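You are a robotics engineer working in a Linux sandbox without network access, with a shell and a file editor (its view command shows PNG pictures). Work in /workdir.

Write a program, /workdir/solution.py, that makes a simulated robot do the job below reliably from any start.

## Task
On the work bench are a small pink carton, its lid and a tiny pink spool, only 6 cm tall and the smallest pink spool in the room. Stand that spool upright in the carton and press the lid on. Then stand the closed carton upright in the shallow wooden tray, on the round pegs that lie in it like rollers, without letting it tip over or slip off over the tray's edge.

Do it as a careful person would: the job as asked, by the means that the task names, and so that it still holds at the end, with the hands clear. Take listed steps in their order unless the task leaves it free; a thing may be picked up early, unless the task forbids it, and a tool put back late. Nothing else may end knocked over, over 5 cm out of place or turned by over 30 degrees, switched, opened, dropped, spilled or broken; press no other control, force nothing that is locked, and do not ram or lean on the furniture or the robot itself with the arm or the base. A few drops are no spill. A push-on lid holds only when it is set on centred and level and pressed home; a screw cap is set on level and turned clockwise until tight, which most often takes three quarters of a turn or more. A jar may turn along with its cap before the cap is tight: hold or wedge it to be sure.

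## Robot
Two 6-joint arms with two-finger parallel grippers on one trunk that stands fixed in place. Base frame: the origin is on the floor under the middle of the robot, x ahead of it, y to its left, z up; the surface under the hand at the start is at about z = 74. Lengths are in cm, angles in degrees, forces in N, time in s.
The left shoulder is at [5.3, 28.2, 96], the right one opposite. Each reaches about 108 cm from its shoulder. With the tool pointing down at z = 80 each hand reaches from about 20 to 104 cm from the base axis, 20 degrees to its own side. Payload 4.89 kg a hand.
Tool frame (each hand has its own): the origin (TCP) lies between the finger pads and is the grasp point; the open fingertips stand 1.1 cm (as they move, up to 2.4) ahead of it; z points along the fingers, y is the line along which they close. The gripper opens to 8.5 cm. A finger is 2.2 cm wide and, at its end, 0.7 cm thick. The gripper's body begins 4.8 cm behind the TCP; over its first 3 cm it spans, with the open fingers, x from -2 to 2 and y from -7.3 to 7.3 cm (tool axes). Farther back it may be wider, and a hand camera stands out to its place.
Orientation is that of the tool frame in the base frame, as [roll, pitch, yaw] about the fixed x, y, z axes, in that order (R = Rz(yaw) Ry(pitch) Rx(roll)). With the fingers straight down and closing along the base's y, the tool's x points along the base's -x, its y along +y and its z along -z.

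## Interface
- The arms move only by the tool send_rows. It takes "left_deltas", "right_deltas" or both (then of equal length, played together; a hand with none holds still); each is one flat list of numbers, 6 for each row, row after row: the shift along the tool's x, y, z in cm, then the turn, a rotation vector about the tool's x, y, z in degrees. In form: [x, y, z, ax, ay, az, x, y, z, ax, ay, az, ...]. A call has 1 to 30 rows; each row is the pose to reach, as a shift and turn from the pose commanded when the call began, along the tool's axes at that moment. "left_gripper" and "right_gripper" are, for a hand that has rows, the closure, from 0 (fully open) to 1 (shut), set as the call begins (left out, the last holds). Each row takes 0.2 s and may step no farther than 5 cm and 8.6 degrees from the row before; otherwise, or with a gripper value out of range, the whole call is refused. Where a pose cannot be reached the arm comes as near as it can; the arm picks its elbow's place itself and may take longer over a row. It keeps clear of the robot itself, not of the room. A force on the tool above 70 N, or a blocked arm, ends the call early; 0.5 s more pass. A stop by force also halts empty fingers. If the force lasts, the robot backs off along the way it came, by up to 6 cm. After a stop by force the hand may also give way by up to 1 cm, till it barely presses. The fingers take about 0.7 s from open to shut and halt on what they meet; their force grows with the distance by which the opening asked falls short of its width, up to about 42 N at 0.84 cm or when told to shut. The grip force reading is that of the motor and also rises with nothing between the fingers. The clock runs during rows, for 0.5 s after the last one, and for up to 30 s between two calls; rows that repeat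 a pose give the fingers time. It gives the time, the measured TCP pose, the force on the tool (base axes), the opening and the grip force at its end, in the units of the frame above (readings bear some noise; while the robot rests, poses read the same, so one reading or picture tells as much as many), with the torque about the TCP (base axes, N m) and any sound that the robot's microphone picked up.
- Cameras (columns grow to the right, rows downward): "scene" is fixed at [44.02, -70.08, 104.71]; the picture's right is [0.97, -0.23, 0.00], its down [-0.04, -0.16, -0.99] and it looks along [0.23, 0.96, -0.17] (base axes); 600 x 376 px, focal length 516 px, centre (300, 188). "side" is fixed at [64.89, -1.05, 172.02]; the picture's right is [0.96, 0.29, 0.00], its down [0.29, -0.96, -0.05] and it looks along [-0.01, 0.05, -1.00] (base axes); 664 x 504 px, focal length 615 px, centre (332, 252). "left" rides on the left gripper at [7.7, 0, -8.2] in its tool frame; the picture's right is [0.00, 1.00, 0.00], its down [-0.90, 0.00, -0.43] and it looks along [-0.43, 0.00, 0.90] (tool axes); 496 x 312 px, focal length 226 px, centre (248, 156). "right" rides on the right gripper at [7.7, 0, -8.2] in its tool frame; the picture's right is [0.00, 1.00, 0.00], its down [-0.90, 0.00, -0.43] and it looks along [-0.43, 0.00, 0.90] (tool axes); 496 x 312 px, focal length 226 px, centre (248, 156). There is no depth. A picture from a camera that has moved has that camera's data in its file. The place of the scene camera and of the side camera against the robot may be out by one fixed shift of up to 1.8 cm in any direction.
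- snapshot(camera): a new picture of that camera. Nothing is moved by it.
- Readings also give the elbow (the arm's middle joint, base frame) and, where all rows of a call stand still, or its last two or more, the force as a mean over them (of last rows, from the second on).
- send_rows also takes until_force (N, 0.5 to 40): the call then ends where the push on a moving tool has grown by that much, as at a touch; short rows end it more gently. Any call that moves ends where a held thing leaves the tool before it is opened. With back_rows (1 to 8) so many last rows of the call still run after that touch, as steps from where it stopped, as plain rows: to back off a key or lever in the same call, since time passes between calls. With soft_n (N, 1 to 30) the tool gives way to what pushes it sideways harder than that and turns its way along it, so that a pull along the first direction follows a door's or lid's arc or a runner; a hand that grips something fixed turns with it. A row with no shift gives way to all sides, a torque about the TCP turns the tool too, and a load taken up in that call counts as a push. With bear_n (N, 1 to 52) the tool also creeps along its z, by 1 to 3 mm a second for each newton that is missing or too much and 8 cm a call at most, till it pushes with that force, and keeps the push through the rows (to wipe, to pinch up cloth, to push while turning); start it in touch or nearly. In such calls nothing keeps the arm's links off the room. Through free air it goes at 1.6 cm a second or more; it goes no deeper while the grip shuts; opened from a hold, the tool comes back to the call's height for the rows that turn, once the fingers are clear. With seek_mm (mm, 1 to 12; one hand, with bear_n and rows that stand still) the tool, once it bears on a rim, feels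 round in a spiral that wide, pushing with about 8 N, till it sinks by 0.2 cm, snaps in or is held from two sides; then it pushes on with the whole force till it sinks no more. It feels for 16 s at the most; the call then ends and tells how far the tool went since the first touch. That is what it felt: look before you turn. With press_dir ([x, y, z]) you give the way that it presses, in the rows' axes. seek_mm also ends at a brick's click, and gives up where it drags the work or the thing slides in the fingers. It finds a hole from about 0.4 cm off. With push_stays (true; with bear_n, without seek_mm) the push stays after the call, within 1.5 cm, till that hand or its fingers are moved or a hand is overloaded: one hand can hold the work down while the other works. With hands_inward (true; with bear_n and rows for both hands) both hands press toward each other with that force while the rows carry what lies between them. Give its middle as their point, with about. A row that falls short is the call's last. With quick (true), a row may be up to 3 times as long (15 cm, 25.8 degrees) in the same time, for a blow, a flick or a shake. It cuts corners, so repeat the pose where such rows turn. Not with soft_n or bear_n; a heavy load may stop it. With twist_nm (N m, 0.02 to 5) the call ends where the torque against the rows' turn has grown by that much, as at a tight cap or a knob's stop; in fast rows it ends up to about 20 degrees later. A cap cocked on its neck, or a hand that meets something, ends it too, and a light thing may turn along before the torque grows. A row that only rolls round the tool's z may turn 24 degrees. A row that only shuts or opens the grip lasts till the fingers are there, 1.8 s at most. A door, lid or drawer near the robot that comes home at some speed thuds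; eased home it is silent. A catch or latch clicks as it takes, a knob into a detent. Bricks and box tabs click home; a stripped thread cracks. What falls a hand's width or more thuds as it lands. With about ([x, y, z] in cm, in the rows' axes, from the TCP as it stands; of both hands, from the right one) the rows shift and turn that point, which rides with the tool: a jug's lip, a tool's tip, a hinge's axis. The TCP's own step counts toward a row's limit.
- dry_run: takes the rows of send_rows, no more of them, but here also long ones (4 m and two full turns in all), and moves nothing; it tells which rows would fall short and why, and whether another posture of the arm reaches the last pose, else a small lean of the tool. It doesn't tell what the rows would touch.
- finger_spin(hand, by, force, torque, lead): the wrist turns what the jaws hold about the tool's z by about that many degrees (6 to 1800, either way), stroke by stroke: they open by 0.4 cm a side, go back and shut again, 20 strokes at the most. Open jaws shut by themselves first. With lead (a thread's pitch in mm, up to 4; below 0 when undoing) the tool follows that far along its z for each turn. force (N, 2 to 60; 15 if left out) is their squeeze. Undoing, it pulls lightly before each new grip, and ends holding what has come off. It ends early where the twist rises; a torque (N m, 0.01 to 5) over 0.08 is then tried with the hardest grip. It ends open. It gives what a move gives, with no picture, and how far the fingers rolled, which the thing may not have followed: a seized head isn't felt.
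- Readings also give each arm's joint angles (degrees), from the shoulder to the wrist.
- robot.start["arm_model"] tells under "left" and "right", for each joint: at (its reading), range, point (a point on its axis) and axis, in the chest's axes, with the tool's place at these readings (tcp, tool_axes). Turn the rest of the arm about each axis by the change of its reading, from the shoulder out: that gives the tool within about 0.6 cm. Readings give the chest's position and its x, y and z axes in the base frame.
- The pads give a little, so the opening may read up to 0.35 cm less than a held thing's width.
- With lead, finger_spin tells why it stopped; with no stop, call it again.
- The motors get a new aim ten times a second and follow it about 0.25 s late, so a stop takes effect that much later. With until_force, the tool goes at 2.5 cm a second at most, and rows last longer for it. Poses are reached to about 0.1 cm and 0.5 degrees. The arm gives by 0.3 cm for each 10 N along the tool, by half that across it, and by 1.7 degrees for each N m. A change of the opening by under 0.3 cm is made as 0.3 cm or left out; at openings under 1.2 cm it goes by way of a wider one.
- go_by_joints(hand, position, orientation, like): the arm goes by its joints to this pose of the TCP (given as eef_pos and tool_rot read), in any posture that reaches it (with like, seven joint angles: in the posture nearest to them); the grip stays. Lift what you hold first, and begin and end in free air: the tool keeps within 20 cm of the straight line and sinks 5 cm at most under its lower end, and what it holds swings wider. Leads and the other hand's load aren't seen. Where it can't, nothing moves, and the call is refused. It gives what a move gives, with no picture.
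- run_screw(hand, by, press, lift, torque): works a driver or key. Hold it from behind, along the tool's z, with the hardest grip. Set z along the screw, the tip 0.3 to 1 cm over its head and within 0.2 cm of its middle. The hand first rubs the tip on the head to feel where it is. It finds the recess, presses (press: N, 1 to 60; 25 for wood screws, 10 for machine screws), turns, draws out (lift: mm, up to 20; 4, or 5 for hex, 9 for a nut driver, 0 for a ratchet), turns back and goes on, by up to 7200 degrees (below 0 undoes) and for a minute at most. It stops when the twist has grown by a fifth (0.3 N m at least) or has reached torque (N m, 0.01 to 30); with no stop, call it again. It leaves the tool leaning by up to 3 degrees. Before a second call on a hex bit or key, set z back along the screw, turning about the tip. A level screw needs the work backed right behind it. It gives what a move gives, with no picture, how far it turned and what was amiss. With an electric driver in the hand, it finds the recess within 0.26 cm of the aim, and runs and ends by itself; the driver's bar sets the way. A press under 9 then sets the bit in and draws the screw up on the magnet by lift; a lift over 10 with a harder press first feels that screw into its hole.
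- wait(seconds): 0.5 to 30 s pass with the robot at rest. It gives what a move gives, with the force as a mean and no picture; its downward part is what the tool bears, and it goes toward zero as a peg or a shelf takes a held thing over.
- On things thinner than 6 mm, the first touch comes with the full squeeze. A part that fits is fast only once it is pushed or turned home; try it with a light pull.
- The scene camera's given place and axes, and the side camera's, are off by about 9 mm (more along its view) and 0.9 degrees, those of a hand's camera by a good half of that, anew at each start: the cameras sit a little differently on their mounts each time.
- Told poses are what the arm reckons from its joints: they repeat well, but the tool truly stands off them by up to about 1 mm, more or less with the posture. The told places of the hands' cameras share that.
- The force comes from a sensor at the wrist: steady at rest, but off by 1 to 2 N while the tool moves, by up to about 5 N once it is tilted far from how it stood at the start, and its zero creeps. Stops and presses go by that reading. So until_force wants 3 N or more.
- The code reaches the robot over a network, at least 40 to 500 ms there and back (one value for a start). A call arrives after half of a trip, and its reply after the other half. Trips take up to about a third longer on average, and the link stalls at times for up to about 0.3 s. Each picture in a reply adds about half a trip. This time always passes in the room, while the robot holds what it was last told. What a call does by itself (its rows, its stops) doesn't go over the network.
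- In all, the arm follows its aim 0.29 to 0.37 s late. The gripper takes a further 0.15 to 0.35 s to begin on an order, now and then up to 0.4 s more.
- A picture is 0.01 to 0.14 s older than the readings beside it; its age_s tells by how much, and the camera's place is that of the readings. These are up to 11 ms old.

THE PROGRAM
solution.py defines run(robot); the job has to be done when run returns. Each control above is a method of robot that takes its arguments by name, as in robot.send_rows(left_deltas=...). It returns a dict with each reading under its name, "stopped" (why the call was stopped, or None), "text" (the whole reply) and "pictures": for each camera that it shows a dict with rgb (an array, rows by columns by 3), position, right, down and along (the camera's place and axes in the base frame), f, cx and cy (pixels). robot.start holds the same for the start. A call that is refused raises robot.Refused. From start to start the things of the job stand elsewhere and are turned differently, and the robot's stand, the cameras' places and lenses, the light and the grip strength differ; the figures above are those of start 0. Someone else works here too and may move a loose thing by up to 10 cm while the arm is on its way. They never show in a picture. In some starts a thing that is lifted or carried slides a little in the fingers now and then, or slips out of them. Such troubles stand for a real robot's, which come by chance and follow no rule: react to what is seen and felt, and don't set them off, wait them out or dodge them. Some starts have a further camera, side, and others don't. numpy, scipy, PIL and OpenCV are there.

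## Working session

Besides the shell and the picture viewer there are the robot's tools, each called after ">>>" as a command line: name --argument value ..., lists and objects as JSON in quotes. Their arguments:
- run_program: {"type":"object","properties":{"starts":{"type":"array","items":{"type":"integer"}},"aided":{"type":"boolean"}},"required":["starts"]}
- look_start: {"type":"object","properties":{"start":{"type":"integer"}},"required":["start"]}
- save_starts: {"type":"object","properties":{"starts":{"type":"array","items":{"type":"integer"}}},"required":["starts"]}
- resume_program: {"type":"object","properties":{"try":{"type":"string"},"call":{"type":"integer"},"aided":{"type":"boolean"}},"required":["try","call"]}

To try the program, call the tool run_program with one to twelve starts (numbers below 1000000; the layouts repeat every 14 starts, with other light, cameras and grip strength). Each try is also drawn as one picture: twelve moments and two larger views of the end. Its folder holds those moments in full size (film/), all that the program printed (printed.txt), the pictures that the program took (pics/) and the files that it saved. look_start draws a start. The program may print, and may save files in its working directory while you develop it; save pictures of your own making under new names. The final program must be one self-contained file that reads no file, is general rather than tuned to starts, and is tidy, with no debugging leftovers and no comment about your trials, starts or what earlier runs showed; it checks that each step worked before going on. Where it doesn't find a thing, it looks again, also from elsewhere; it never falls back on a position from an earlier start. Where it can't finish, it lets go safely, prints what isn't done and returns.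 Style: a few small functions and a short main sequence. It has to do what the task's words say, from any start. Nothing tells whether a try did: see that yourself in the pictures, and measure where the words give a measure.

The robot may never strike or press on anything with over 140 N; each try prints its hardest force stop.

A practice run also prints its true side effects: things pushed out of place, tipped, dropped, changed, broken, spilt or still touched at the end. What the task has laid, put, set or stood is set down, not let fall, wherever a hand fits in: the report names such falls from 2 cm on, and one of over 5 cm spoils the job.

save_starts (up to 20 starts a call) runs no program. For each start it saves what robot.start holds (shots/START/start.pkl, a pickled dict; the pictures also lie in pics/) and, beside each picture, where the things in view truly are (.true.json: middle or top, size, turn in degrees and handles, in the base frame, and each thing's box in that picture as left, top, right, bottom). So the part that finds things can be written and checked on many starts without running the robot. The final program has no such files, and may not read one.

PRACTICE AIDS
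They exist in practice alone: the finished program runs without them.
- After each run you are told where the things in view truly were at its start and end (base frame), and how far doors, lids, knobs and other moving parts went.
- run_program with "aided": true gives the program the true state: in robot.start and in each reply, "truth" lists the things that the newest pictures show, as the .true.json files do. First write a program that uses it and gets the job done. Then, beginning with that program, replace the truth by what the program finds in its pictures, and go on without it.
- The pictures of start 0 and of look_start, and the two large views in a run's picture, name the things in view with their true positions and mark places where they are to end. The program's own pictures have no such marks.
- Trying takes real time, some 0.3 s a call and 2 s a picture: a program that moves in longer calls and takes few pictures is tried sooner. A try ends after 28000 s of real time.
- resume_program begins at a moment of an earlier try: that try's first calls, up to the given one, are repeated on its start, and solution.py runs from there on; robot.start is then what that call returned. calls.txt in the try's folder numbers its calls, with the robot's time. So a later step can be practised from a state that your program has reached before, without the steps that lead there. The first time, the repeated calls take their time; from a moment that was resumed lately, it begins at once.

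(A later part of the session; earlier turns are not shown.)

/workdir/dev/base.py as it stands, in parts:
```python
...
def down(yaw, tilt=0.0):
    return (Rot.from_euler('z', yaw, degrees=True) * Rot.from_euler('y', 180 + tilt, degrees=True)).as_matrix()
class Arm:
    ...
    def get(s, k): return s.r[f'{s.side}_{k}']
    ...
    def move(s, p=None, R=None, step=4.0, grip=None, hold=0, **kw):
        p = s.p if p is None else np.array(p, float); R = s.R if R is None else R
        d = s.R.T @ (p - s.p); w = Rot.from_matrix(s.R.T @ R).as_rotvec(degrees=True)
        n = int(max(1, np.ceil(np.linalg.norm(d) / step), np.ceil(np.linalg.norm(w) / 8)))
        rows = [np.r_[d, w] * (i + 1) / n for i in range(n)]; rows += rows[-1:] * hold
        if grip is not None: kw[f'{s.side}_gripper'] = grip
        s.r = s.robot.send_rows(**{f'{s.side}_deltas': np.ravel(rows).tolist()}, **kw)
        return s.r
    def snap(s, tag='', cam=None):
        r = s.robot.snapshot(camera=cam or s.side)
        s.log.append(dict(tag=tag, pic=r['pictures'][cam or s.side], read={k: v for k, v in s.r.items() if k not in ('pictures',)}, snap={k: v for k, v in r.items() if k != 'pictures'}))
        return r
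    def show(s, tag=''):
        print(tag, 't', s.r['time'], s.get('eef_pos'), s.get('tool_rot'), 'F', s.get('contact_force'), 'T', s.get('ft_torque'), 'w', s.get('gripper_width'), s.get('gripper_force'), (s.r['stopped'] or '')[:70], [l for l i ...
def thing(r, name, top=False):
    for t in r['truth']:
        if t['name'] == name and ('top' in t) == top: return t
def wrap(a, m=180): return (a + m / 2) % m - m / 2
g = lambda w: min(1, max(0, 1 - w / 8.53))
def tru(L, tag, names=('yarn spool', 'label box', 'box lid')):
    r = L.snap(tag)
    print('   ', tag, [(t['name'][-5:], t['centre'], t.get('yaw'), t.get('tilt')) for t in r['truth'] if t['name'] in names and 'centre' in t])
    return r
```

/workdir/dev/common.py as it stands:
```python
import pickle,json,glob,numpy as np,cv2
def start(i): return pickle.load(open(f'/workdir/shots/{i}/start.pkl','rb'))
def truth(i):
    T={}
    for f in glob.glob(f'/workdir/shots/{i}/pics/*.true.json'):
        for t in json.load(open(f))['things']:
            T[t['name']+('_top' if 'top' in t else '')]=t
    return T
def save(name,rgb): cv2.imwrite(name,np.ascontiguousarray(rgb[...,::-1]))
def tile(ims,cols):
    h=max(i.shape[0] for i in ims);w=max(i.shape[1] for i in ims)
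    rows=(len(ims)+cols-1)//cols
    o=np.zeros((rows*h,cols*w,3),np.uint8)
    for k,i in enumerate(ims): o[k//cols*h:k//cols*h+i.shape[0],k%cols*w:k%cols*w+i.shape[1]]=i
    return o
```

>>> run_program --starts '[3]' --aided true

```text
start 3: the program ran to its end; ended at 69 s after 48 calls; force stops 0; side effects: none; picture: runs/007_start3/film.png
truly, at the start (base frame, cm): yarn spool middle [59.5, 18.3, 76.8], turned -9.0 degrees; label box top [65.4, -2.3, 74.4], turned 44.0 degrees; label box middle [65.4, -2.3, 77.4], turned 44.0 degrees; peg tray top [86.5, 17.5, 74.5], turned -90.0 degrees; start ring middle [77.8, 28.7, 74.3], turned -90.0 degrees; spare peg middle [86.5, 20.3, 75.3], turned -90.0 degrees; warp yarn middle [91.9, 46.5, 74.2]; box lid middle [65.0, -13.0, 74.6], turned -90.0 degrees; spare peg middle [86.5, 17.3, 75.3], turned -90.0 degrees; peg tray middle [86.5, 17.5, 75.4], turned -90.0 degrees; spare peg middle [86.5, 14.3, 75.3], turned -90.0 degrees; shuttle drawer middle [68.6, 30.7, 62.6], slid to 0.0 (shut 0.0, open 30.0); old warp slip middle [81.5, -22.5, 74.0], its own corners [[78.3, -15.9, 74.0], [77.2, -28.5, 74.0], [84.7, -29.2, 74.0], [85.8, -16.5, 74.0]], 100% lying open; zero key middle [84.2, 6.9, 77.5], slid to -0.0 (shut 0.0, open 0.4); pencil middle [85.0, -31.5, 74.4], turned -2.0 degrees; warp card middle [81.0, -8.0, 74.0], turned -86.0 degrees
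truly, at the end (base frame, cm): yarn spool middle [59.5, 18.3, 76.8], turned -9.0 degrees; label box top [65.4, -2.3, 74.4], turned 44.0 degrees; label box middle [65.4, -2.3, 77.4], turned 44.0 degrees; peg tray top [86.5, 17.5, 74.5], turned -90.0 degrees; box lid middle [65.0, -13.0, 74.6], turned -90.0 degrees; warp card middle [81.0, -8.0, 74.0], turned -86.0 degrees; count key middle [84.2, 3.5, 77.5], slid to -0.0 (shut 0.0, open 0.4); end counter middle [83.0, 5.0, 75.7], turned -90.0 degrees; zero key middle [84.2, 6.9, 77.5], slid to -0.0 (shut 0.0, open 0.4); old warp slip middle [81.5, -22.5, 74.0], its own corners [[78.3, -15.9, 74.0], [77.2, -28.5, 74.0], [84.7, -29.2, 74.0], [85.8, -16.5, 74.0]], 100% lying open; spare peg middle [86.5, 14.3, 75.3], turned -90.0 degrees; spare peg middle [86.5, 17.3, 75.3], turned -90.0 degrees; peg tray middle [86.5, 17.5, 75.4], turned -90.0 degrees; spare peg middle [86.5, 20.3, 75.3], turned -90.0 degrees; start ring middle [77.8, 28.7, 74.3], turned -90.0 degrees; pencil middle [85.0, -31.5, 74.4], turned -2.0 degrees
truly, parts that move: shuttle drawer slides from 0 (shut) to 300 (open) mm: 0 at the start, 0 to 0 on the way, 0 at the end; zero key slides from 0 (shut) to 4 (open) mm: -0 at the start, -0 to -0 on the way, -0 at the end; count key slides from 0 (shut) to 4 (open) mm: -0 at the start, -0 to -0 on the way, -0 at the end
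box depth 0.5 ask 2.6 [65.44 -2.24 82.71] 2.64 0.0 [0.1, 0.4, 1.0]
box depth 0.5 ask 2.95 [65.44 -2.24 82.71] 2.91 0.0 [-0.3, -0.1, 1.5]
box depth 0.5 ask 3.3 [65.44 -2.24 82.71] 3.33 0.0 [-0.5, -0.3, 0.9]
box depth 0.5 ask 3.7 [65.44 -2.24 82.71] 3.76 0.0 [-0.1, -0.2, 1.0]
box depth 0.5 ask 4.1 [65.44 -2.24 82.71] 4.13 0.1 [-0.5, -0.3, 1.5]
    open [('l box', [65.4, -2.3, 77.4], 44.0, 0)]
box depth 1.0 ask 2.6 [65.3  -2.3  82.18] 2.64 0.1 [0.1, 0.6, 0.4]
box depth 1.0 ask 2.95 [65.3  -2.31 82.18] 2.88 0.1 [0.2, 0.6, 0.6]
box depth 1.0 ask 3.3 [65.3  -2.3  82.18] 3.28 0.1 [-0.2, 0.7, 0.5]
box depth 1.0 ask 3.7 [65.3  -2.31 82.19] 3.71 0.0 [-0.1, 0.7, 1.1]
box depth 1.0 ask 4.1 [65.3  -2.31 82.2 ] 4.16 0.0 [-0.6, 0.7, 0.4]
    open [('l box', [65.4, -2.3, 77.4], 44.0, 0)]
box depth 1.5 ask 2.6 [65.34 -2.31 81.58] 2.56 0.0 [0.0, 0.0, 0.5]
box depth 1.5 ask 2.95 [65.34 -2.3  81.58] 2.91 0.1 [0.4, 0.6, 0.7]
box depth 1.5 ask 3.3 [65.35 -2.31 81.58] 3.33 0.1 [-0.3, 0.7, 0.4]
box depth 1.5 ask 3.7 [65.35 -2.3  81.58] 3.71 0.1 [-0.2, 0.5, 0.4]
box depth 1.5 ask 4.1 [65.35 -2.31 81.58] 4.0 0.0 [0.1, 0.2, 0.5]
    open [('l box', [65.4, -2.3, 77.5], 44.0, 0)]
box depth 2.5 ask 2.6 [65.41 -2.22 80.68] 2.64 0.0 [-0.4, -0.5, 0.5]
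box depth 2.5 ask 2.95 [65.41 -2.22 80.68] 2.75 0.1 [-0.8, 0.0, 0.5]
box depth 2.5 ask 3.3 [65.42 -2.22 80.7 ] 3.17 0.1 [-0.6, -0.2, 0.6]
box depth 2.5 ask 3.7 [65.42 -2.22 80.69] 3.68 0.0 [-0.3, -0.1, 0.4]
box depth 2.5 ask 4.1 [65.42 -2.22 80.69] 4.13 0.0 [-0.8, -0.3, 0.3]
    open [('l box', [65.4, -2.3, 77.5], 44.0, 0)]
```

```bash
cd /workdir/dev;  python3 -c "
from common import *
L=[l for l in pickle.load(open('../runs/007_start3/log.pkl','rb')) if l['tag']=='open']
save('m2.png',tile([cv2.resize((255*(l['pic']['rgb'][110:290,130:370]/255)**.6).astype('u1'),None,fx=2.2,fy=2.2) for l in L],2))
"
```

```text
(no output)
```

View /workdir/dev/m2.png

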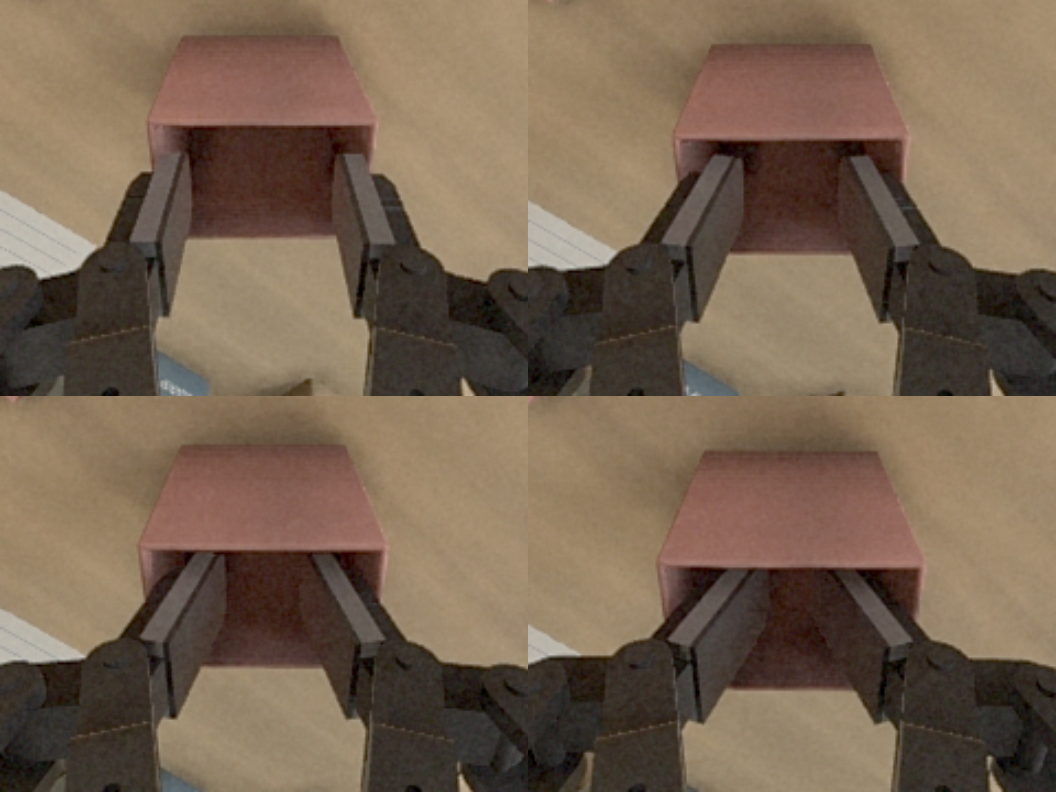

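```bash
cd /workdir; cat dev/base.py > solution.py; cat >> solution.py <<'E'
def T(L, name):
    t = thing(L.robot.snapshot(camera=L.side), name)
    return np.array(t['centre']), t['yaw']
def go(L, p, R):
    L.move(p, R); L.move(p, R)
def run(robot):
    L, Rr = Arm(robot, 'left'), Arm(robot, 'right')
    sp = np.array(thing(robot.start, 'yarn spool')['centre']); bx = thing(robot.start, 'label box'); b = np.array(bx['centre']); lid = np.array(thing(robot.start, 'box lid')['centre']); tr = np.array(thing(robot.start, 'peg tray', True)['top'])
    by = wrap(bx['yaw'])
    Rr.move([45, -50, 110])
    try:
        L.move([*sp[:2], 86], down(0), grip=g(5.5)); sp, _ = T(L, 'yarn spool'); go(L, [*sp[:2], 81.2], down(0))
        L.move(grip=1); L.show('grip'); tru(L, 'gripped')
        L.move([*sp[:2], 90]); L.show('lift'); tru(L, 'lifted')
        R = down(by)
        L.move([*b[:2], 90] - 5 * R[:, 0], R); tru(L, 'look'); b, by = T(L, 'label box'); by = wrap(by); R = down(by)
        go(L, [*b[:2], 88.7], R); tru(L, 'over')
        L.move([*b[:2], 81], R, step=.6, until_force=3); L.show('in'); tru(L, 'in')
        L.move(grip=g(3.4)); L.show('open'); tru(L, 'open')
        L.move([*b[:2], 86], R, step=1); L.show('out');
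        L.move([*b[:2], 86] - 5 * R[:, 0], R, grip=0); tru(L, 'out')
        L.move([*lid[:2], 86], down(0), grip=g(6)); lid, _ = T(L, 'box lid');  L.move([*lid[:2], 86], down(0)); go(L, [*lid[:2], 76.4], down(0)); L.show('at lid'); tru(L, 'at lid')
        L.move(grip=1); L.show('grip'); tru(L, 'lid gripped')
        L.move([*lid[:2], 87]); tru(L, 'lid lifted')
        R = down(wrap(by + 90))
        L.move([*b[:2], 87] - 6 * R[:, 0], R); tru(L, 'look'); b, by = T(L, 'label box'); R = down(wrap(by + 90))
        go(L, [*b[:2], 83.8], R); L.show('over'); tru(L, 'over')
        L.move([*b[:2], 81], R, step=.2, until_force=3); L.show('touch'); tru(L, 'touch')
        for k in range(7):
            L.move(L.p - [0, 0, .2], hold=2); L.show('push'); tru(L, 'push', ['box lid'])
            if L.get('contact_force')[2] > 28: break
        L.move(L.p + [0, 0, 1.0], hold=2); L.show('relax'); tru(L, 'relax')
        L.move(L.p + [0, 0, 1.0], hold=2); L.show('pull'); tru(L, 'pull')
        L.move(L.p - [0, 0, 3], step=.2, until_force=3); L.show('down')
        L.move(grip=0); L.move([*b[:2], 86], R); L.move([*b[:2], 86] - 5 * R[:, 0], R); tru(L, 'closed')
        R = down(wrap(by))
        L.move([*b[:2], 86], R); L.move([*b[:2], 78.5], R); tru(L, 'at box')
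        L.move(grip=1); L.show('grip'); tru(L, 'box gripped')
        L.move([*b[:2], 85]); tru(L, 'box lifted')
        t = tr + [-3, 1.3, 0]; N = ('yarn spool', 'label box', 'box lid', 'spare peg')
        L.move([*t[:2], 85], down(0)); tru(L, 'over tray')
        L.move([*t[:2], 79], down(0), step=.4, until_force=3); L.show('on pegs'); tru(L, 'on pegs', N)
        L.move(grip=g(7.2)); L.show('open'); tru(L, 'opened', N)
        L.move(grip=0); L.move([*t[:2], 88], step=1); tru(L, 'end', N)
        robot.wait(seconds=10); tru(L, 'end', N)
    finally:
        pickle.dump(L.log, open('log.pkl', 'wb'))
    print('\n' * 3000)
E
sed -i "s/    print('\\\\n' \* 3000)//" solution.py; tail -3 solution.py
```

```text
    finally:
        pickle.dump(L.log, open('log.pkl', 'wb'))
```

>>> run_program --starts '[3]' --aided true

```text
start 3: the program ran to its end; ended at 119 s after 81 calls; force stops 2, the hardest at 79 N; side effects: none; picture: runs/008_start3/film.png
truly, at the start (base frame, cm): yarn spool middle [59.5, 18.3, 76.8], turned -9.0 degrees; label box top [65.4, -2.3, 74.4], turned 44.0 degrees; label box middle [65.4, -2.3, 77.4], turned 44.0 degrees; peg tray top [86.5, 17.5, 74.5], turned -90.0 degrees; start ring middle [77.8, 28.7, 74.3], turned -90.0 degrees; spare peg middle [86.5, 20.3, 75.3], turned -90.0 degrees; warp yarn middle [91.9, 46.5, 74.2]; box lid middle [65.0, -13.0, 74.6], turned -90.0 degrees; spare peg middle [86.5, 17.3, 75.3], turned -90.0 degrees; peg tray middle [86.5, 17.5, 75.4], turned -90.0 degrees; spare peg middle [86.5, 14.3, 75.3], turned -90.0 degrees; shuttle drawer middle [68.6, 30.7, 62.6], slid to 0.0 (shut 0.0, open 30.0); old warp slip middle [81.5, -22.5, 74.0], its own corners [[78.3, -15.9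, 74.0], [77.2, -28.5, 74.0], [84.7, -29.2, 74.0], [85.8, -16.5, 74.0]], 100% lying open; zero key middle [84.2, 6.9, 77.5], slid to -0.0 (shut 0.0, open 0.4); pencil middle [85.0, -31.5, 74.4], turned -2.0 degrees; warp card middle [81.0, -8.0, 74.0], turned -86.0 degrees
truly, at the end (base frame, cm): yarn spool middle [83.9, 18.8, 79.3], turned 75.0 degrees; label box top [83.8, 18.8, 76.4], turned 0.0 degrees; label box middle [83.8, 18.8, 79.4], turned 0.0 degrees; peg tray top [86.5, 17.5, 74.5], turned -90.0 degrees; spare peg middle [86.5, 17.3, 75.3], turned -90.0 degrees; spare peg middle [86.5, 20.3, 75.3], turned -90.0 degrees; peg tray middle [86.5, 17.5, 75.4], turned -90.0 degrees; spare peg middle [86.5, 14.3, 75.3], turned -90.0 degrees; zero key middle [84.2, 6.9, 77.5], slid to -0.0 (shut 0.0, open 0.4); start ring middle [77.8, 28.7, 74.3], turned -90.0 degrees; end counter middle [83.0, 5.0, 75.7], turned -90.0 degrees; count key middle [84.2, 3.5, 77.5], slid to -0.0 (shut 0.0, open 0.4); warp cone middle [105.0, 22.0, 82.0], turned -90.0 degrees; warp card middle [81.0, -8.0, 74.0], turned -86.0 degrees; shuttle drawer middle [68.6, 30.7, 62.6], slid to 0.0 (shut 0.0, open 30.0); warp yarn middle [91.9, 46.5, 74.2]
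truly, parts that move: shuttle drawer slides from 0 (shut) to 300 (open) mm: 0 at the start, 0 to 0 on the way, 0 at the end; zero key slides from 0 (shut) to 4 (open) mm: -0 at the start, -0 to -0 on the way, -0 at the end; count key slides from 0 (shut) to 4 (open) mm: -0 at the start, -0 to -0 on the way, -0 at the end
179.8, 0.0, -170.1] F [-0.8, 0.3, -0.3] T [-0.05, -0.13, 0.0] w 2.75 37.7  ['stops so far: 2, the hardest at 79 N']
    pull [('spool', [68.3, -7.6, 79.3], 1.0, 1), ('l box', [68.2, -7.9, 77.4], -79.0, 0), ('x lid', [65.0, -13.0, 74.6], -90.0, 0)]
down t 76.4 [68.24, -7.56, 83.12] [-179.8, 0.0, -170.1] F [-0.1, 1.2, 0.4] T [-0.16, -0.01, 0.0] w 2.75 37.5 stopped in row 5 (left hand): the force on the tool changed by as much ['stops so far: 2, the hardest at 79 N']
    closed [('spool', [68.3, -8.0, 77.2], -4.0, 0), ('l box', [68.2, -7.9, 77.4], -79.0, 0), ('x lid', [65.0, -13.0, 74.6], -90.0, 0)]
    at box [('spool', [68.3, -8.0, 77.2], -4.0, 0), ('l box', [68.2, -7.9, 77.4], -79.0, 0), ('x lid', [65.0, -13.0, 74.6], -90.0, 0)]
grip t 89.5 [68.33, -7.66, 78.54] [-179.9, 0.2, 99.9] F [-0.4, -0.2, 0.7] T [0.03, -0.06, 0.02] w 5.89 39.1  ['stops so far: 2, the hardest at 79 N']
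    box gripped [('spool', [68.5, -8.0, 77.3], -5.0, 0), ('l box', [68.4, -7.9, 77.4], -80.0, 0), ('x lid', [65.0, -13.0, 74.6], -90.0, 0)]
    box lifted [('spool', [68.4, -8.0, 83.7], -5.0, 0), ('l box', [68.3, -7.9, 83.8], -80.0, 0), ('x lid', [65.0, -13.0, 74.6], -90.0, 0)]
    over tray [('spool', [83.9, 18.9, 83.7], 75.0, 0), ('l box', [83.8, 18.9, 83.9], 0.0, 0)]
on pegs t 99.6 [83.49, 18.78, 80.55] [179.9, 0.2, -180.0] F [-0.2, 0.4, 1.2] T [-0.05, -0.08, 0.01] w 5.89 39.2 stopped in row 14 (left hand): the force on the tool changed by as muc ['stops so far: 2, the hardest at 79 N']
    on pegs [('spool', [83.9, 18.8, 79.3], 75.0, 0), ('l box', [83.8, 18.8, 79.4], 0.0, 0), ('e peg', [86.5, 17.3, 75.3], -90.0, 90), ('e peg', [86.5, 20.3, 75.3], -90.0, 90), ('e peg', [86.5, 14.3, 75.3], -90.0, 90)]
open t 101.8 [83.49, 18.78, 80.55] [179.9, 0.2, -180.0] F [-0.8, 0.5, 0.4] T [-0.06, -0.13, 0.01] w 7.23 0.1  ['stops so far: 2, the hardest at 79 N']
    opened [('spool', [83.9, 18.8, 79.3], 75.0, 0), ('l box', [83.8, 18.8, 79.4], 0.0, 0), ('e peg', [86.5, 17.3, 75.3], -90.0, 90), ('e peg', [86.5, 20.3, 75.3], -90.0, 90), ('e peg', [86.5, 14.3, 75.3], -90.0, 90)]
    end [('spool', [83.9, 18.8, 79.3], 75.0, 0), ('l box', [83.8, 18.8, 79.4], 0.0, 0), ('e peg', [86.5, 17.3, 75.3], -90.0, 90), ('e peg', [86.5, 20.3, 75.3], -90.0, 90), ('e peg', [86.5, 14.3, 75.3], -90.0, 90)]
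    end [('spool', [83.9, 18.8, 79.3], 75.0, 0), ('l box', [83.8, 18.8, 79.4], 0.0, 0), ('e peg', [86.5, 17.3, 75.3], -90.0, 90), ('e peg', [86.5, 20.3, 75.3], -90.0, 90), ('e peg', [86.5, 14.3, 75.3], -90.0, 90)]
```

```bash
cd /workdir; cut -c1-190 runs/008_start3/printed.txt | head -22
```

```text
grip t 10.2 [59.51, 18.3, 81.25] [180.0, 0.0, 179.9] F [0.2, 0.6, 0.7] T [-0.05, 0.03, 0.03] w 2.75 39.7  []
    gripped [('spool', [59.5, 18.3, 76.9], -9.0, 0), ('l box', [65.4, -2.3, 77.4], 44.0, 0), ('x lid', [65.0, -13.0, 74.6], -90.0, 0)]
lift t 12.4 [59.42, 18.33, 89.94] [180.0, -0.1, 179.9] F [-0.2, 0.7, 0.0] T [-0.09, -0.04, 0.01] w 2.75 40.1  []
    lifted [('spool', [59.4, 18.3, 85.6], -9.0, 0), ('l box', [65.4, -2.3, 77.4], 44.0, 0), ('x lid', [65.0, -13.0, 74.6], -90.0, 0)]
    look [('spool', [69.2, 1.2, 85.7], 35.0, 1), ('l box', [65.4, -2.3, 77.4], 44.0, 0), ('x lid', [65.0, -13.0, 74.6], -90.0, 0)]
    over [('spool', [65.5, -2.4, 84.4], 35.0, 0), ('l box', [65.4, -2.3, 77.4], 44.0, 0), ('x lid', [65.0, -13.0, 74.6], -90.0, 0)]
in t 23.9 [65.41, -2.32, 81.65] [-179.7, 0.0, -136.1] F [0.2, 0.6, 0.9] T [-0.1, -0.02, 0.0] w 2.75 39.8 stopped in row 13 (left hand): the force on the tool changed by as muc []
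    in [('spool', [65.5, -2.4, 77.3], 35.0, 1), ('l box', [65.4, -2.3, 77.4], 44.0, 0), ('x lid', [65.0, -13.0, 74.6], -90.0, 0)]
open t 26.1 [65.4, -2.33, 81.65] [-179.9, 0.4, -136.1] F [-0.6, 0.7, 0.8] T [-0.08, -0.09, 0.02] w 3.17 0.0  []
    open [('spool', [65.5, -2.4, 77.3], 35.0, 1), ('l box', [65.5, -2.3, 77.4], 44.0, 0), ('x lid', [65.0, -13.0, 74.6], -90.0, 0)]
out t 28.7 [65.4, -2.32, 85.98] [180.0, -0.2, -136.1] F [0.3, -0.1, -0.1] T [0.02, 0.03, -0.01] w 3.17 0.1  []
    out [('spool', [69.0, 1.2, 81.7], 35.0, 2), ('l box', [69.0, 1.2, 81.7], 44.0, 1), ('x lid', [65.0, -13.0, 74.6], -90.0, 0)]
at lid t 39.0 [65.22, -13.23, 82.83] [-179.7, 0.6, 179.9] F [-0.2, 1.1, 5.2] T [-0.04, 0.0, 0.01] w 3.6 0.1 stopped in row 2 (left hand): the force on the tool passed its limit a ['stops so 
    at lid [('spool', [65.3, -13.3, 78.6], -9.0, 3), ('l box', [65.2, -13.2, 78.6], 0.0, 0), ('x lid', [65.0, -13.0, 74.6], -90.0, 0)]
grip t 41.6 [65.21, -13.22, 82.87] [-179.6, 0.8, 179.9] F [0.2, 0.2, 2.9] T [-0.02, 0.01, 0.01] w 2.75 37.3  ['stops so far: 2, the hardest at 79 N']
    lid gripped [('spool', [65.3, -13.3, 78.5], -9.0, 1), ('l box', [65.2, -13.2, 78.6], 0.0, 0), ('x lid', [65.0, -13.0, 74.6], -90.0, 0)]
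    lid lifted [('spool', [65.1, -13.0, 82.5], -9.0, 1), ('l box', [65.2, -13.2, 78.6], 0.0, 0), ('x lid', [65.0, -13.0, 74.6], -90.0, 0)]
    look [('spool', [69.6, -6.6, 82.6], -55.0, 1), ('l box', [68.3, -7.6, 77.9], -80.0, 16), ('x lid', [65.0, -13.0, 74.6], -90.0, 0)]
over t 51.3 [68.33, -7.53, 83.81] [180.0, 0.2, -170.0] F [0.4, 0.4, 0.6] T [-0.07, 0.05, 0.01] w 2.75 37.9  ['stops so far: 2, the hardest at 79 N']
    over [('spool', [68.4, -7.6, 79.4], 1.0, 1), ('l box', [68.3, -7.9, 77.4], -80.0, 0), ('x lid', [65.0, -13.0, 74.6], -90.0, 0)]
touch t 54.1 [68.35, -7.58, 83.12] [179.9, 0.2, -170.1] F [-0.5, 0.3, 1.5] T [0.02, -0.05, 0.01] w 2.75 37.8 stopped in row 6 (left hand): the force on the tool changed by as much ['stops so
    touch [('spool', [68.4, -7.6, 78.7], 1.0, 1), ('l box', [68.3, -7.9, 77.4], -80.0, 0), ('x lid', [65.0, -13.0, 74.6], -90.0, 0)]
```

```bash
cd /workdir; sed -i "s/L.move(\[\*b\[:2\], 81\], R, step=.6, until_force=3); L.show('in')/L.move([*b[:2], 82.62], R, step=.6, until_force=3); L.show('in')/; s/go(L, \[\*sp\[:2\], 81.2\]/go(L, [*sp[:2], 81.3]/" solution.py; grep -n "82.62\|81.3" solution.py | cut -c1-100
```

```text
48:        L.move([*sp[:2], 86], down(0), grip=g(5.5)); sp, _ = T(L, 'yarn spool'); go(L, [*sp[:2], 
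54:        L.move([*b[:2], 82.62], R, step=.6, until_force=3); L.show('in'); tru(L, 'in')
```

>>> run_program --starts '[3]' --aided true

```text
start 3: the program ran to its end; ended at 117 s after 81 calls; force stops 0; side effects: none; picture: runs/009_start3/film.png
truly, at the start (base frame, cm): yarn spool middle [59.5, 18.3, 76.8], turned -9.0 degrees; label box top [65.4, -2.3, 74.4], turned 44.0 degrees; label box middle [65.4, -2.3, 77.4], turned 44.0 degrees; peg tray top [86.5, 17.5, 74.5], turned -90.0 degrees; start ring middle [77.8, 28.7, 74.3], turned -90.0 degrees; spare peg middle [86.5, 20.3, 75.3], turned -90.0 degrees; warp yarn middle [91.9, 46.5, 74.2]; box lid middle [65.0, -13.0, 74.6], turned -90.0 degrees; spare peg middle [86.5, 17.3, 75.3], turned -90.0 degrees; peg tray middle [86.5, 17.5, 75.4], turned -90.0 degrees; spare peg middle [86.5, 14.3, 75.3], turned -90.0 degrees; shuttle drawer middle [68.6, 30.7, 62.6], slid to 0.0 (shut 0.0, open 30.0); old warp slip middle [81.5, -22.5, 74.0], its own corners [[78.3, -15.9, 74.0], [77.2, -28.5, 74.0], [84.7, -29.2, 74.0], [85.8, -16.5, 74.0]], 100% lying open; zero key middle [84.2, 6.9, 77.5], slid to -0.0 (shut 0.0, open 0.4); pencil middle [85.0, -31.5, 74.4], turned -2.0 degrees; warp card middle [81.0, -8.0, 74.0], turned -86.0 degrees
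truly, at the end (base frame, cm): yarn spool middle [83.6, 18.8, 79.3], turned -12.0 degrees; label box top [83.5, 18.8, 76.4], turned 0.0 degrees; label box middle [83.5, 18.8, 79.4], turned 0.0 degrees; peg tray top [86.5, 17.5, 74.5], turned -90.0 degrees; box lid middle [83.5, 18.8, 82.4], turned 180.0 degrees; spare peg middle [86.5, 17.3, 75.3], turned -90.0 degrees; spare peg middle [86.5, 20.3, 75.3], turned -90.0 degrees; peg tray middle [86.5, 17.5, 75.4], turned -90.0 degrees; spare peg middle [86.5, 14.3, 75.3], turned -90.0 degrees; zero key middle [84.2, 6.9, 77.5], slid to -0.0 (shut 0.0, open 0.4); start ring middle [77.8, 28.7, 74.3], turned -90.0 degrees; end counter middle [83.0, 5.0, 75.7], turned -90.0 degrees; count key middle [84.2, 3.5, 77.5], slid to -0.0 (shut 0.0, open 0.4); warp cone middle [105.0, 22.0, 82.0], turned -90.0 degrees; warp card middle [81.0, -8.0, 74.0], turned -86.0 degrees; shuttle drawer middle [68.6, 30.7, 62.6], slid to 0.0 (shut 0.0, open 30.0)
truly, parts that move: shuttle drawer slides from 0 (shut) to 300 (open) mm: 0 at the start, 0 to 0 on the way, 0 at the end; zero key slides from 0 (shut) to 4 (open) mm: -0 at the start, -0 to -0 on the way, -0 at the end; count key slides from 0 (shut) to 4 (open) mm: -0 at the start, -0 to -0 on the way, -0 at the end
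 0.0, 133.7] F [-0.2, 1.1, -0.6] T [-0.15, -0.02, 0.02] w 4.48 39.3  []
    pull [('spool', [65.4, -2.2, 78.0], 32.0, 0), ('l box', [65.4, -2.3, 78.1], 44.0, 0), ('x lid', [65.4, -2.3, 81.1], -136.0, 0)]
down t 74.8 [65.41, -2.35, 82.12] [180.0, 0.0, 133.7] F [-0.2, -0.5, 1.1] T [0.08, -0.03, 0.01] w 4.48 39.8 stopped in row 6 (left hand): the force on the tool changed by as much []
    closed [('spool', [65.4, -2.2, 77.2], 32.0, 0), ('l box', [65.4, -2.3, 77.4], 44.0, 0), ('x lid', [65.4, -2.3, 80.4], -136.0, 0)]
    at box [('spool', [65.4, -2.2, 77.2], 32.0, 0), ('l box', [65.4, -2.3, 77.4], 44.0, 0), ('x lid', [65.4, -2.3, 80.4], -136.0, 0)]
grip t 88.1 [65.42, -2.3, 78.56] [179.9, -0.4, -135.9] F [-0.4, 0.7, 0.7] T [-0.09, -0.05, 0.01] w 6.43 39.5  []
    box gripped [('spool', [65.5, -2.3, 77.2], 32.0, 0), ('l box', [65.4, -2.3, 77.4], 44.0, 0), ('x lid', [65.4, -2.3, 80.4], -136.0, 0)]
    box lifted [('spool', [65.4, -2.3, 83.7], 32.0, 0), ('l box', [65.4, -2.3, 83.8], 44.0, 0), ('x lid', [65.4, -2.3, 86.8], -136.0, 0)]
    over tray [('spool', [83.5, 18.8, 83.7], -12.0, 0), ('l box', [83.5, 18.8, 83.9], 0.0, 0), ('x lid', [83.4, 18.8, 86.8], 180.0, 0)]
on pegs t 97.4 [83.52, 18.78, 80.53] [180.0, 0.0, 180.0] F [0.2, 0.0, 1.6] T [0.02, 0.04, 0.01] w 6.43 39.7 stopped in row 14 (left hand): the force on the tool changed by as muc []
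    on pegs [('spool', [83.6, 18.8, 79.3], -12.0, 0), ('l box', [83.5, 18.8, 79.4], 0.0, 0), ('x lid', [83.5, 18.8, 82.4], 180.0, 0), ('e peg', [86.5, 17.3, 75.3], -90.0, 90), ('e peg', [86.5, 20.3, 75.3], -90.0, 90), ('e peg', [86.5, 14.3, 75.3], -90.0, 90)]
open t 100.0 [83.44, 18.83, 80.56] [180.0, 0.0, 180.0] F [0.2, 0.1, 0.3] T [0.0, 0.01, 0.01] w 7.2 0.1  []
    opened [('spool', [83.6, 18.8, 79.3], -12.0, 0), ('l box', [83.5, 18.8, 79.4], 0.0, 0), ('x lid', [83.5, 18.8, 82.4], 180.0, 0), ('e peg', [86.5, 20.3, 75.3], -90.0, 90), ('e peg', [86.5, 17.3, 75.3], -90.0, 90), ('e peg', [86.5, 14.3, 75.3], -90.0, 90)]
    end [('spool', [83.6, 18.8, 79.3], -12.0, 0), ('l box', [83.5, 18.8, 79.4], 0.0, 0), ('x lid', [83.5, 18.8, 82.4], 180.0, 0), ('e peg', [86.5, 17.3, 75.3], -90.0, 90), ('e peg', [86.5, 20.3, 75.3], -90.0, 90), ('e peg', [86.5, 14.3, 75.3], -90.0, 90)]
    end [('spool', [83.6, 18.8, 79.3], -12.0, 0), ('l box', [83.5, 18.8, 79.4], 0.0, 0), ('x lid', [83.5, 18.8, 82.4], 180.0, 0), ('e peg', [86.5, 17.3, 75.3], -90.0, 90), ('e peg', [86.5, 20.3, 75.3], -90.0, 90), ('e peg', [86.5, 14.3, 75.3], -90.0, 90)]
```

```bash
cd /workdir; cut -c1-150 runs/009_start3/printed.txt | sed -n '7,10p;14,17p;21,42p'; cd dev; python3 -c "
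from common import *
L=pickle.load(open('../runs/009_start3/log.pkl','rb'))
t=[l['tag'] for l in L]
ix=[t.index('lifted'),t.index('out'),t.index('lid gripped'),t.index('lid lifted')+1,t.index('touch'),t.index('closed'),t.index('box lifted'),t.index('over tray'),t.index('end')]
save('m2.png',tile([L[i]['pic']['rgb'] for i in ix],3))
"
```

```text
in t 23.1 [65.43, -2.25, 82.65] [179.7, 0.1, -135.9] F [-1.1, 0.3, 0.5] T [-0.03, -0.15, 0.0] w 2.75 39.5  []
    in [('spool', [65.4, -2.3, 78.2], 35.0, 0), ('l box', [65.4, -2.3, 77.4], 44.0, 0), ('x lid', [65.0, -13.0, 74.6], -90.0, 0)]
open t 25.3 [65.42, -2.24, 82.64] [179.8, 0.1, -136.4] F [-0.7, 0.3, 0.8] T [-0.03, -0.09, 0.01] w 3.44 0.1  []
    open [('spool', [65.4, -2.2, 77.2], 33.0, 0), ('l box', [65.4, -2.3, 77.4], 44.0, 0), ('x lid', [65.0, -13.0, 74.6], -90.0, 0)]
    at lid [('spool', [65.4, -2.2, 77.2], 33.0, 0), ('l box', [65.4, -2.3, 77.4], 44.0, 0), ('x lid', [65.0, -13.0, 74.6], -90.0, 0)]
grip t 40.2 [65.06, -13.01, 76.37] [179.8, -0.2, 179.9] F [-0.7, -0.1, 0.7] T [0.01, -0.09, 0.01] w 4.48 39.3  []
    lid gripped [('spool', [65.4, -2.2, 77.2], 33.0, 0), ('l box', [65.4, -2.3, 77.4], 44.0, 0), ('x lid', [65.0, -13.0, 74.6], -90.0, 0)]
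    lid lifted [('spool', [65.4, -2.2, 77.2], 33.0, 0), ('l box', [65.4, -2.3, 77.4], 44.0, 0), ('x lid', [64.8, -12.9, 85.3], -90.0, 0)]
touch t 52.5 [65.44, -2.34, 82.14] [179.8, 0.0, 134.2] F [0.0, 0.1, -0.7] T [-0.02, 0.0, 0.01] w 4.48 40.0 stopped in row 10 (left hand): the force on
    touch [('spool', [65.5, -2.2, 77.3], 33.0, 0), ('l box', [65.4, -2.3, 77.5], 44.0, 0), ('x lid', [65.4, -2.3, 80.4], -136.0, 0)]
push t 54.7 [65.46, -2.35, 82.09] [179.8, 0.0, 134.2] F [-0.1, -0.3, 2.3] T [0.07, 0.0, 0.01] w 4.48 39.7  []
    push [('x lid', [65.4, -2.3, 80.4], -136.0, 0)]
push t 56.9 [65.43, -2.32, 82.09] [-179.9, 0.0, 133.7] F [-0.3, 0.0, 6.8] T [0.16, 0.04, 0.01] w 4.48 39.4  []
    push [('x lid', [65.4, -2.3, 80.3], -136.0, 0)]
push t 59.1 [65.46, -2.35, 82.08] [180.0, -0.1, 133.6] F [-1.0, 0.0, 11.1] T [0.15, 0.05, 0.01] w 4.48 39.7  []
    push [('x lid', [65.5, -2.3, 80.3], -136.0, 0)]
push t 61.3 [65.47, -2.36, 82.07] [179.9, 0.0, 133.6] F [-0.4, 0.1, 14.6] T [0.15, 0.04, 0.0] w 4.48 40.4  []
    push [('x lid', [65.5, -2.3, 80.3], -136.0, 0)]
push t 63.4 [65.48, -2.37, 82.06] [179.9, 0.0, 133.6] F [-0.9, 0.4, 18.7] T [0.18, 0.07, 0.01] w 4.48 39.7  []
    push [('x lid', [65.5, -2.3, 80.3], -136.0, 0)]
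push t 65.6 [65.52, -2.4, 82.06] [179.8, 0.0, 133.6] F [-1.3, 0.4, 22.4] T [0.25, 0.12, 0.01] w 4.48 39.4  []
    push [('x lid', [65.5, -2.3, 80.3], -136.0, 0)]
push t 67.8 [65.56, -2.43, 82.05] [179.8, 0.0, 133.7] F [-1.7, 0.9, 26.2] T [0.26, 0.19, 0.01] w 4.48 39.4  []
    push [('x lid', [65.6, -2.4, 80.3], -136.0, 0)]
relax t 70.0 [65.49, -2.38, 82.08] [179.9, 0.1, 133.6] F [1.9, -0.9, 6.9] T [0.11, 0.0, -0.02] w 4.48 39.5  []
    relax [('spool', [65.5, -2.2, 77.2], 32.0, 0), ('l box', [65.5, -2.3, 77.4], 44.0, 0), ('x lid', [65.5, -2.3, 80.3], -136.0, 0)]
pull t 72.1 [65.38, -2.32, 82.8] [-179.9, 0.0, 133.7] F [-0.2, 1.1, -0.6] T [-0.15, -0.02, 0.02] w 4.48 39.3  []
    pull [('spool', [65.4, -2.2, 78.0], 32.0, 0), ('l box', [65.4, -2.3, 78.1], 44.0, 0), ('x lid', [65.4, -2.3, 81.1], -136.0, 0)]
down t 74.8 [65.41, -2.35, 82.12] [180.0, 0.0, 133.7] F [-0.2, -0.5, 1.1] T [0.08, -0.03, 0.01] w 4.48 39.8 stopped in row 6 (left hand): the force on
    closed [('spool', [65.4, -2.2, 77.2], 32.0, 0), ('l box', [65.4, -2.3, 77.4], 44.0, 0), ('x lid', [65.4, -2.3, 80.4], -136.0, 0)]
```

View /workdir/dev/m2.png

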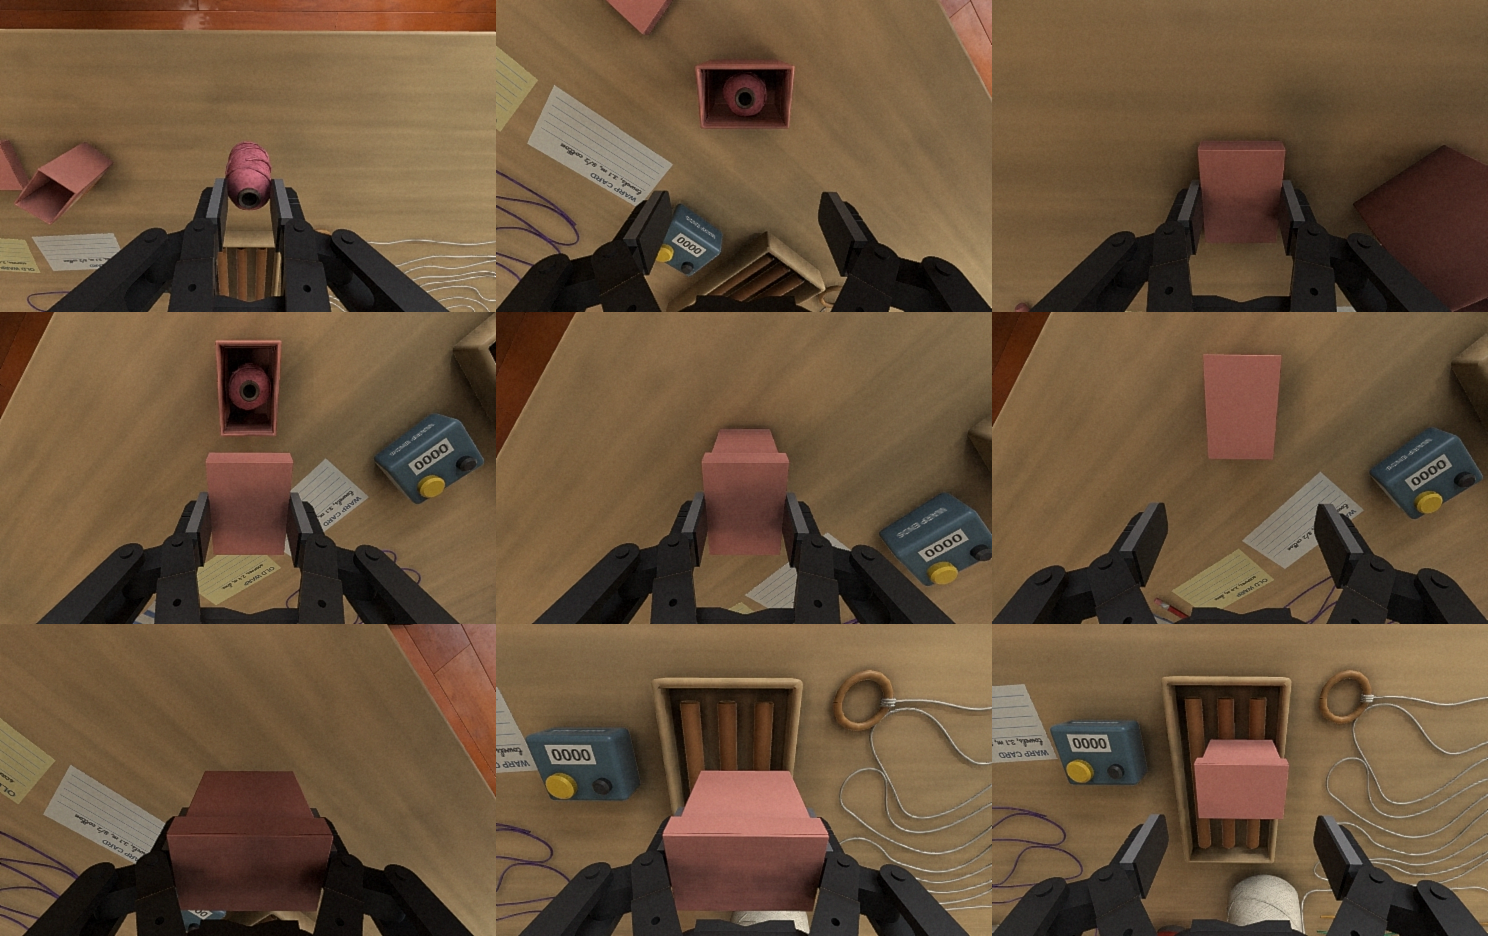

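```bash
cd /workdir; cat dev/base.py > solution.py; cat >> solution.py <<'E'
F = open('notes.txt', 'w')
def note(*a): print(*a, file=F, flush=True)
def T(L, name, tag='T'):
    r = L.snap(tag)
    t = thing(r, name)
    note(tag, L.r['time'], L.p, 'w', L.get('gripper_width'), 'Fz', L.get('contact_force')[2], (L.r['stopped'] or '')[:60], name[-5:], t and (t['centre'], t['yaw'], t['tilt'], np.round(L.R.T @ (t['centre'] - L.p), 2).tolist()))
    return np.array(t['centre']), t['yaw']
def go(L, p, R):
    L.move(p, R); L.move(p, R)
def run(robot):
    L, Rr = Arm(robot, 'left'), Arm(robot, 'right')
    sp = np.array(thing(robot.start, 'yarn spool')['centre']); bx = thing(robot.start, 'label box'); b = np.array(bx['centre']); lid = np.array(thing(robot.start, 'box lid')['centre']); tr = np.array(thing(robot.start, 'peg tray', True)['top'])
    by = wrap(bx['yaw'])
    rng = np.random.default_rng(int(L.p[0] * 100))
    Rr.move([45, -50, 110])
    try:
        for p, yaw in (([68, 24, 106], 0), ([66, -10, 106], 0), ([72, 0, 96], 80), ([74, 8, 92], 0), ([74, 14, 96], -80), ([76, 10, 100], -150)):
            L.move(p, down(yaw)); L.snap('survey')
        L.move([*sp[:2], 92], down(0)); sp, _ = T(L, 'yarn spool', 'spool far')
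        L.move([*sp[:2], 85], down(0), grip=g(5.5)); sp, _ = T(L, 'yarn spool', 'spool near'); L.move([*sp[:2], 85], down(0)); go(L, [*sp[:2], 81.25], down(0))
        L.move(grip=1); T(L, 'yarn spool', 'spool gripped')
        L.move([*sp[:2], 90]); T(L, 'yarn spool', 'spool lifted')
        R = down(by)
        L.move([*b[:2], 90] - 5 * R[:, 0], R); T(L, 'yarn spool', 'spool carried'); b, by = T(L, 'label box', 'box look'); by = wrap(by); R = down(by)
        go(L, [*b[:2], 88.7], R); T(L, 'yarn spool', 'spool over')
        L.move([*b[:2], 82.62], R, step=.6, until_force=3); T(L, 'yarn spool', 'spool in')
        L.move(grip=g(3.4))
        L.move([*b[:2], 86], R, step=1)
        L.move([*b[:2], 86] - 5 * R[:, 0], R, grip=0); T(L, 'yarn spool', 'spool out')
        L.move([*lid[:2], 86], down(0), grip=g(6)); lid, ly = T(L, 'box lid', 'lid near'); R = down(wrap(ly + 90)); L.move([*lid[:2], 86], R); go(L, [*lid[:2], 76.4], R)
        L.move(grip=1); T(L, 'box lid', 'lid gripped')
        L.move([*lid[:2], 87]); T(L, 'box lid', 'lid lifted')
        R = down(wrap(by + 90))
        L.move([*b[:2], 87] - 6 * R[:, 0], R); T(L, 'box lid', 'lid carried'); b, by = T(L, 'label box', 'box look'); R = down(wrap(by + 90))
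        off = np.zeros(3); off[rng.integers(2)] = rng.choice([.1, .15, .2, .3]); note('OFFSET', off)
        q = b + R @ off
        go(L, [*q[:2], 83.8], R); T(L, 'box lid', 'lid over')
        L.move([*q[:2], 81.5], R, step=.2, until_force=8); T(L, 'box lid', 'lid touch'); T(L, 'label box', 'box')
        L.move(L.p + [0, 0, 1.5], hold=2); T(L, 'label box', 'pull')
        L.move(L.p - [0, 0, 3], step=.2, until_force=3)
        L.move(grip=0); L.move([*b[:2], 86], R); L.move([*b[:2], 86] - 5 * R[:, 0], R); b, by = T(L, 'label box', 'closed')
        R = down(wrap(by))
        L.move([*b[:2], 86], R); L.move([*b[:2], 79], R)
        L.move(grip=1); T(L, 'label box', 'box gripped')
        L.move([*b[:2], 86]); T(L, 'label box', 'box lifted')
        t = tr + [-4, 1.3, 0]
        L.move([*t[:2], 86], down(0)); T(L, 'label box', 'box over tray')
        L.move([*t[:2], 79], down(0), step=.4, until_force=3); T(L, 'label box', 'on pegs')
        L.move(grip=g(7.2))
        L.move(grip=0); L.move([*t[:2], 88], step=1); T(L, 'label box', 'end')
    except Exception as e:
        note('ERR', repr(e))
    finally:
        pickle.dump(L.log, open('log.pkl', 'wb'))
E
```

```text
(no output)
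```

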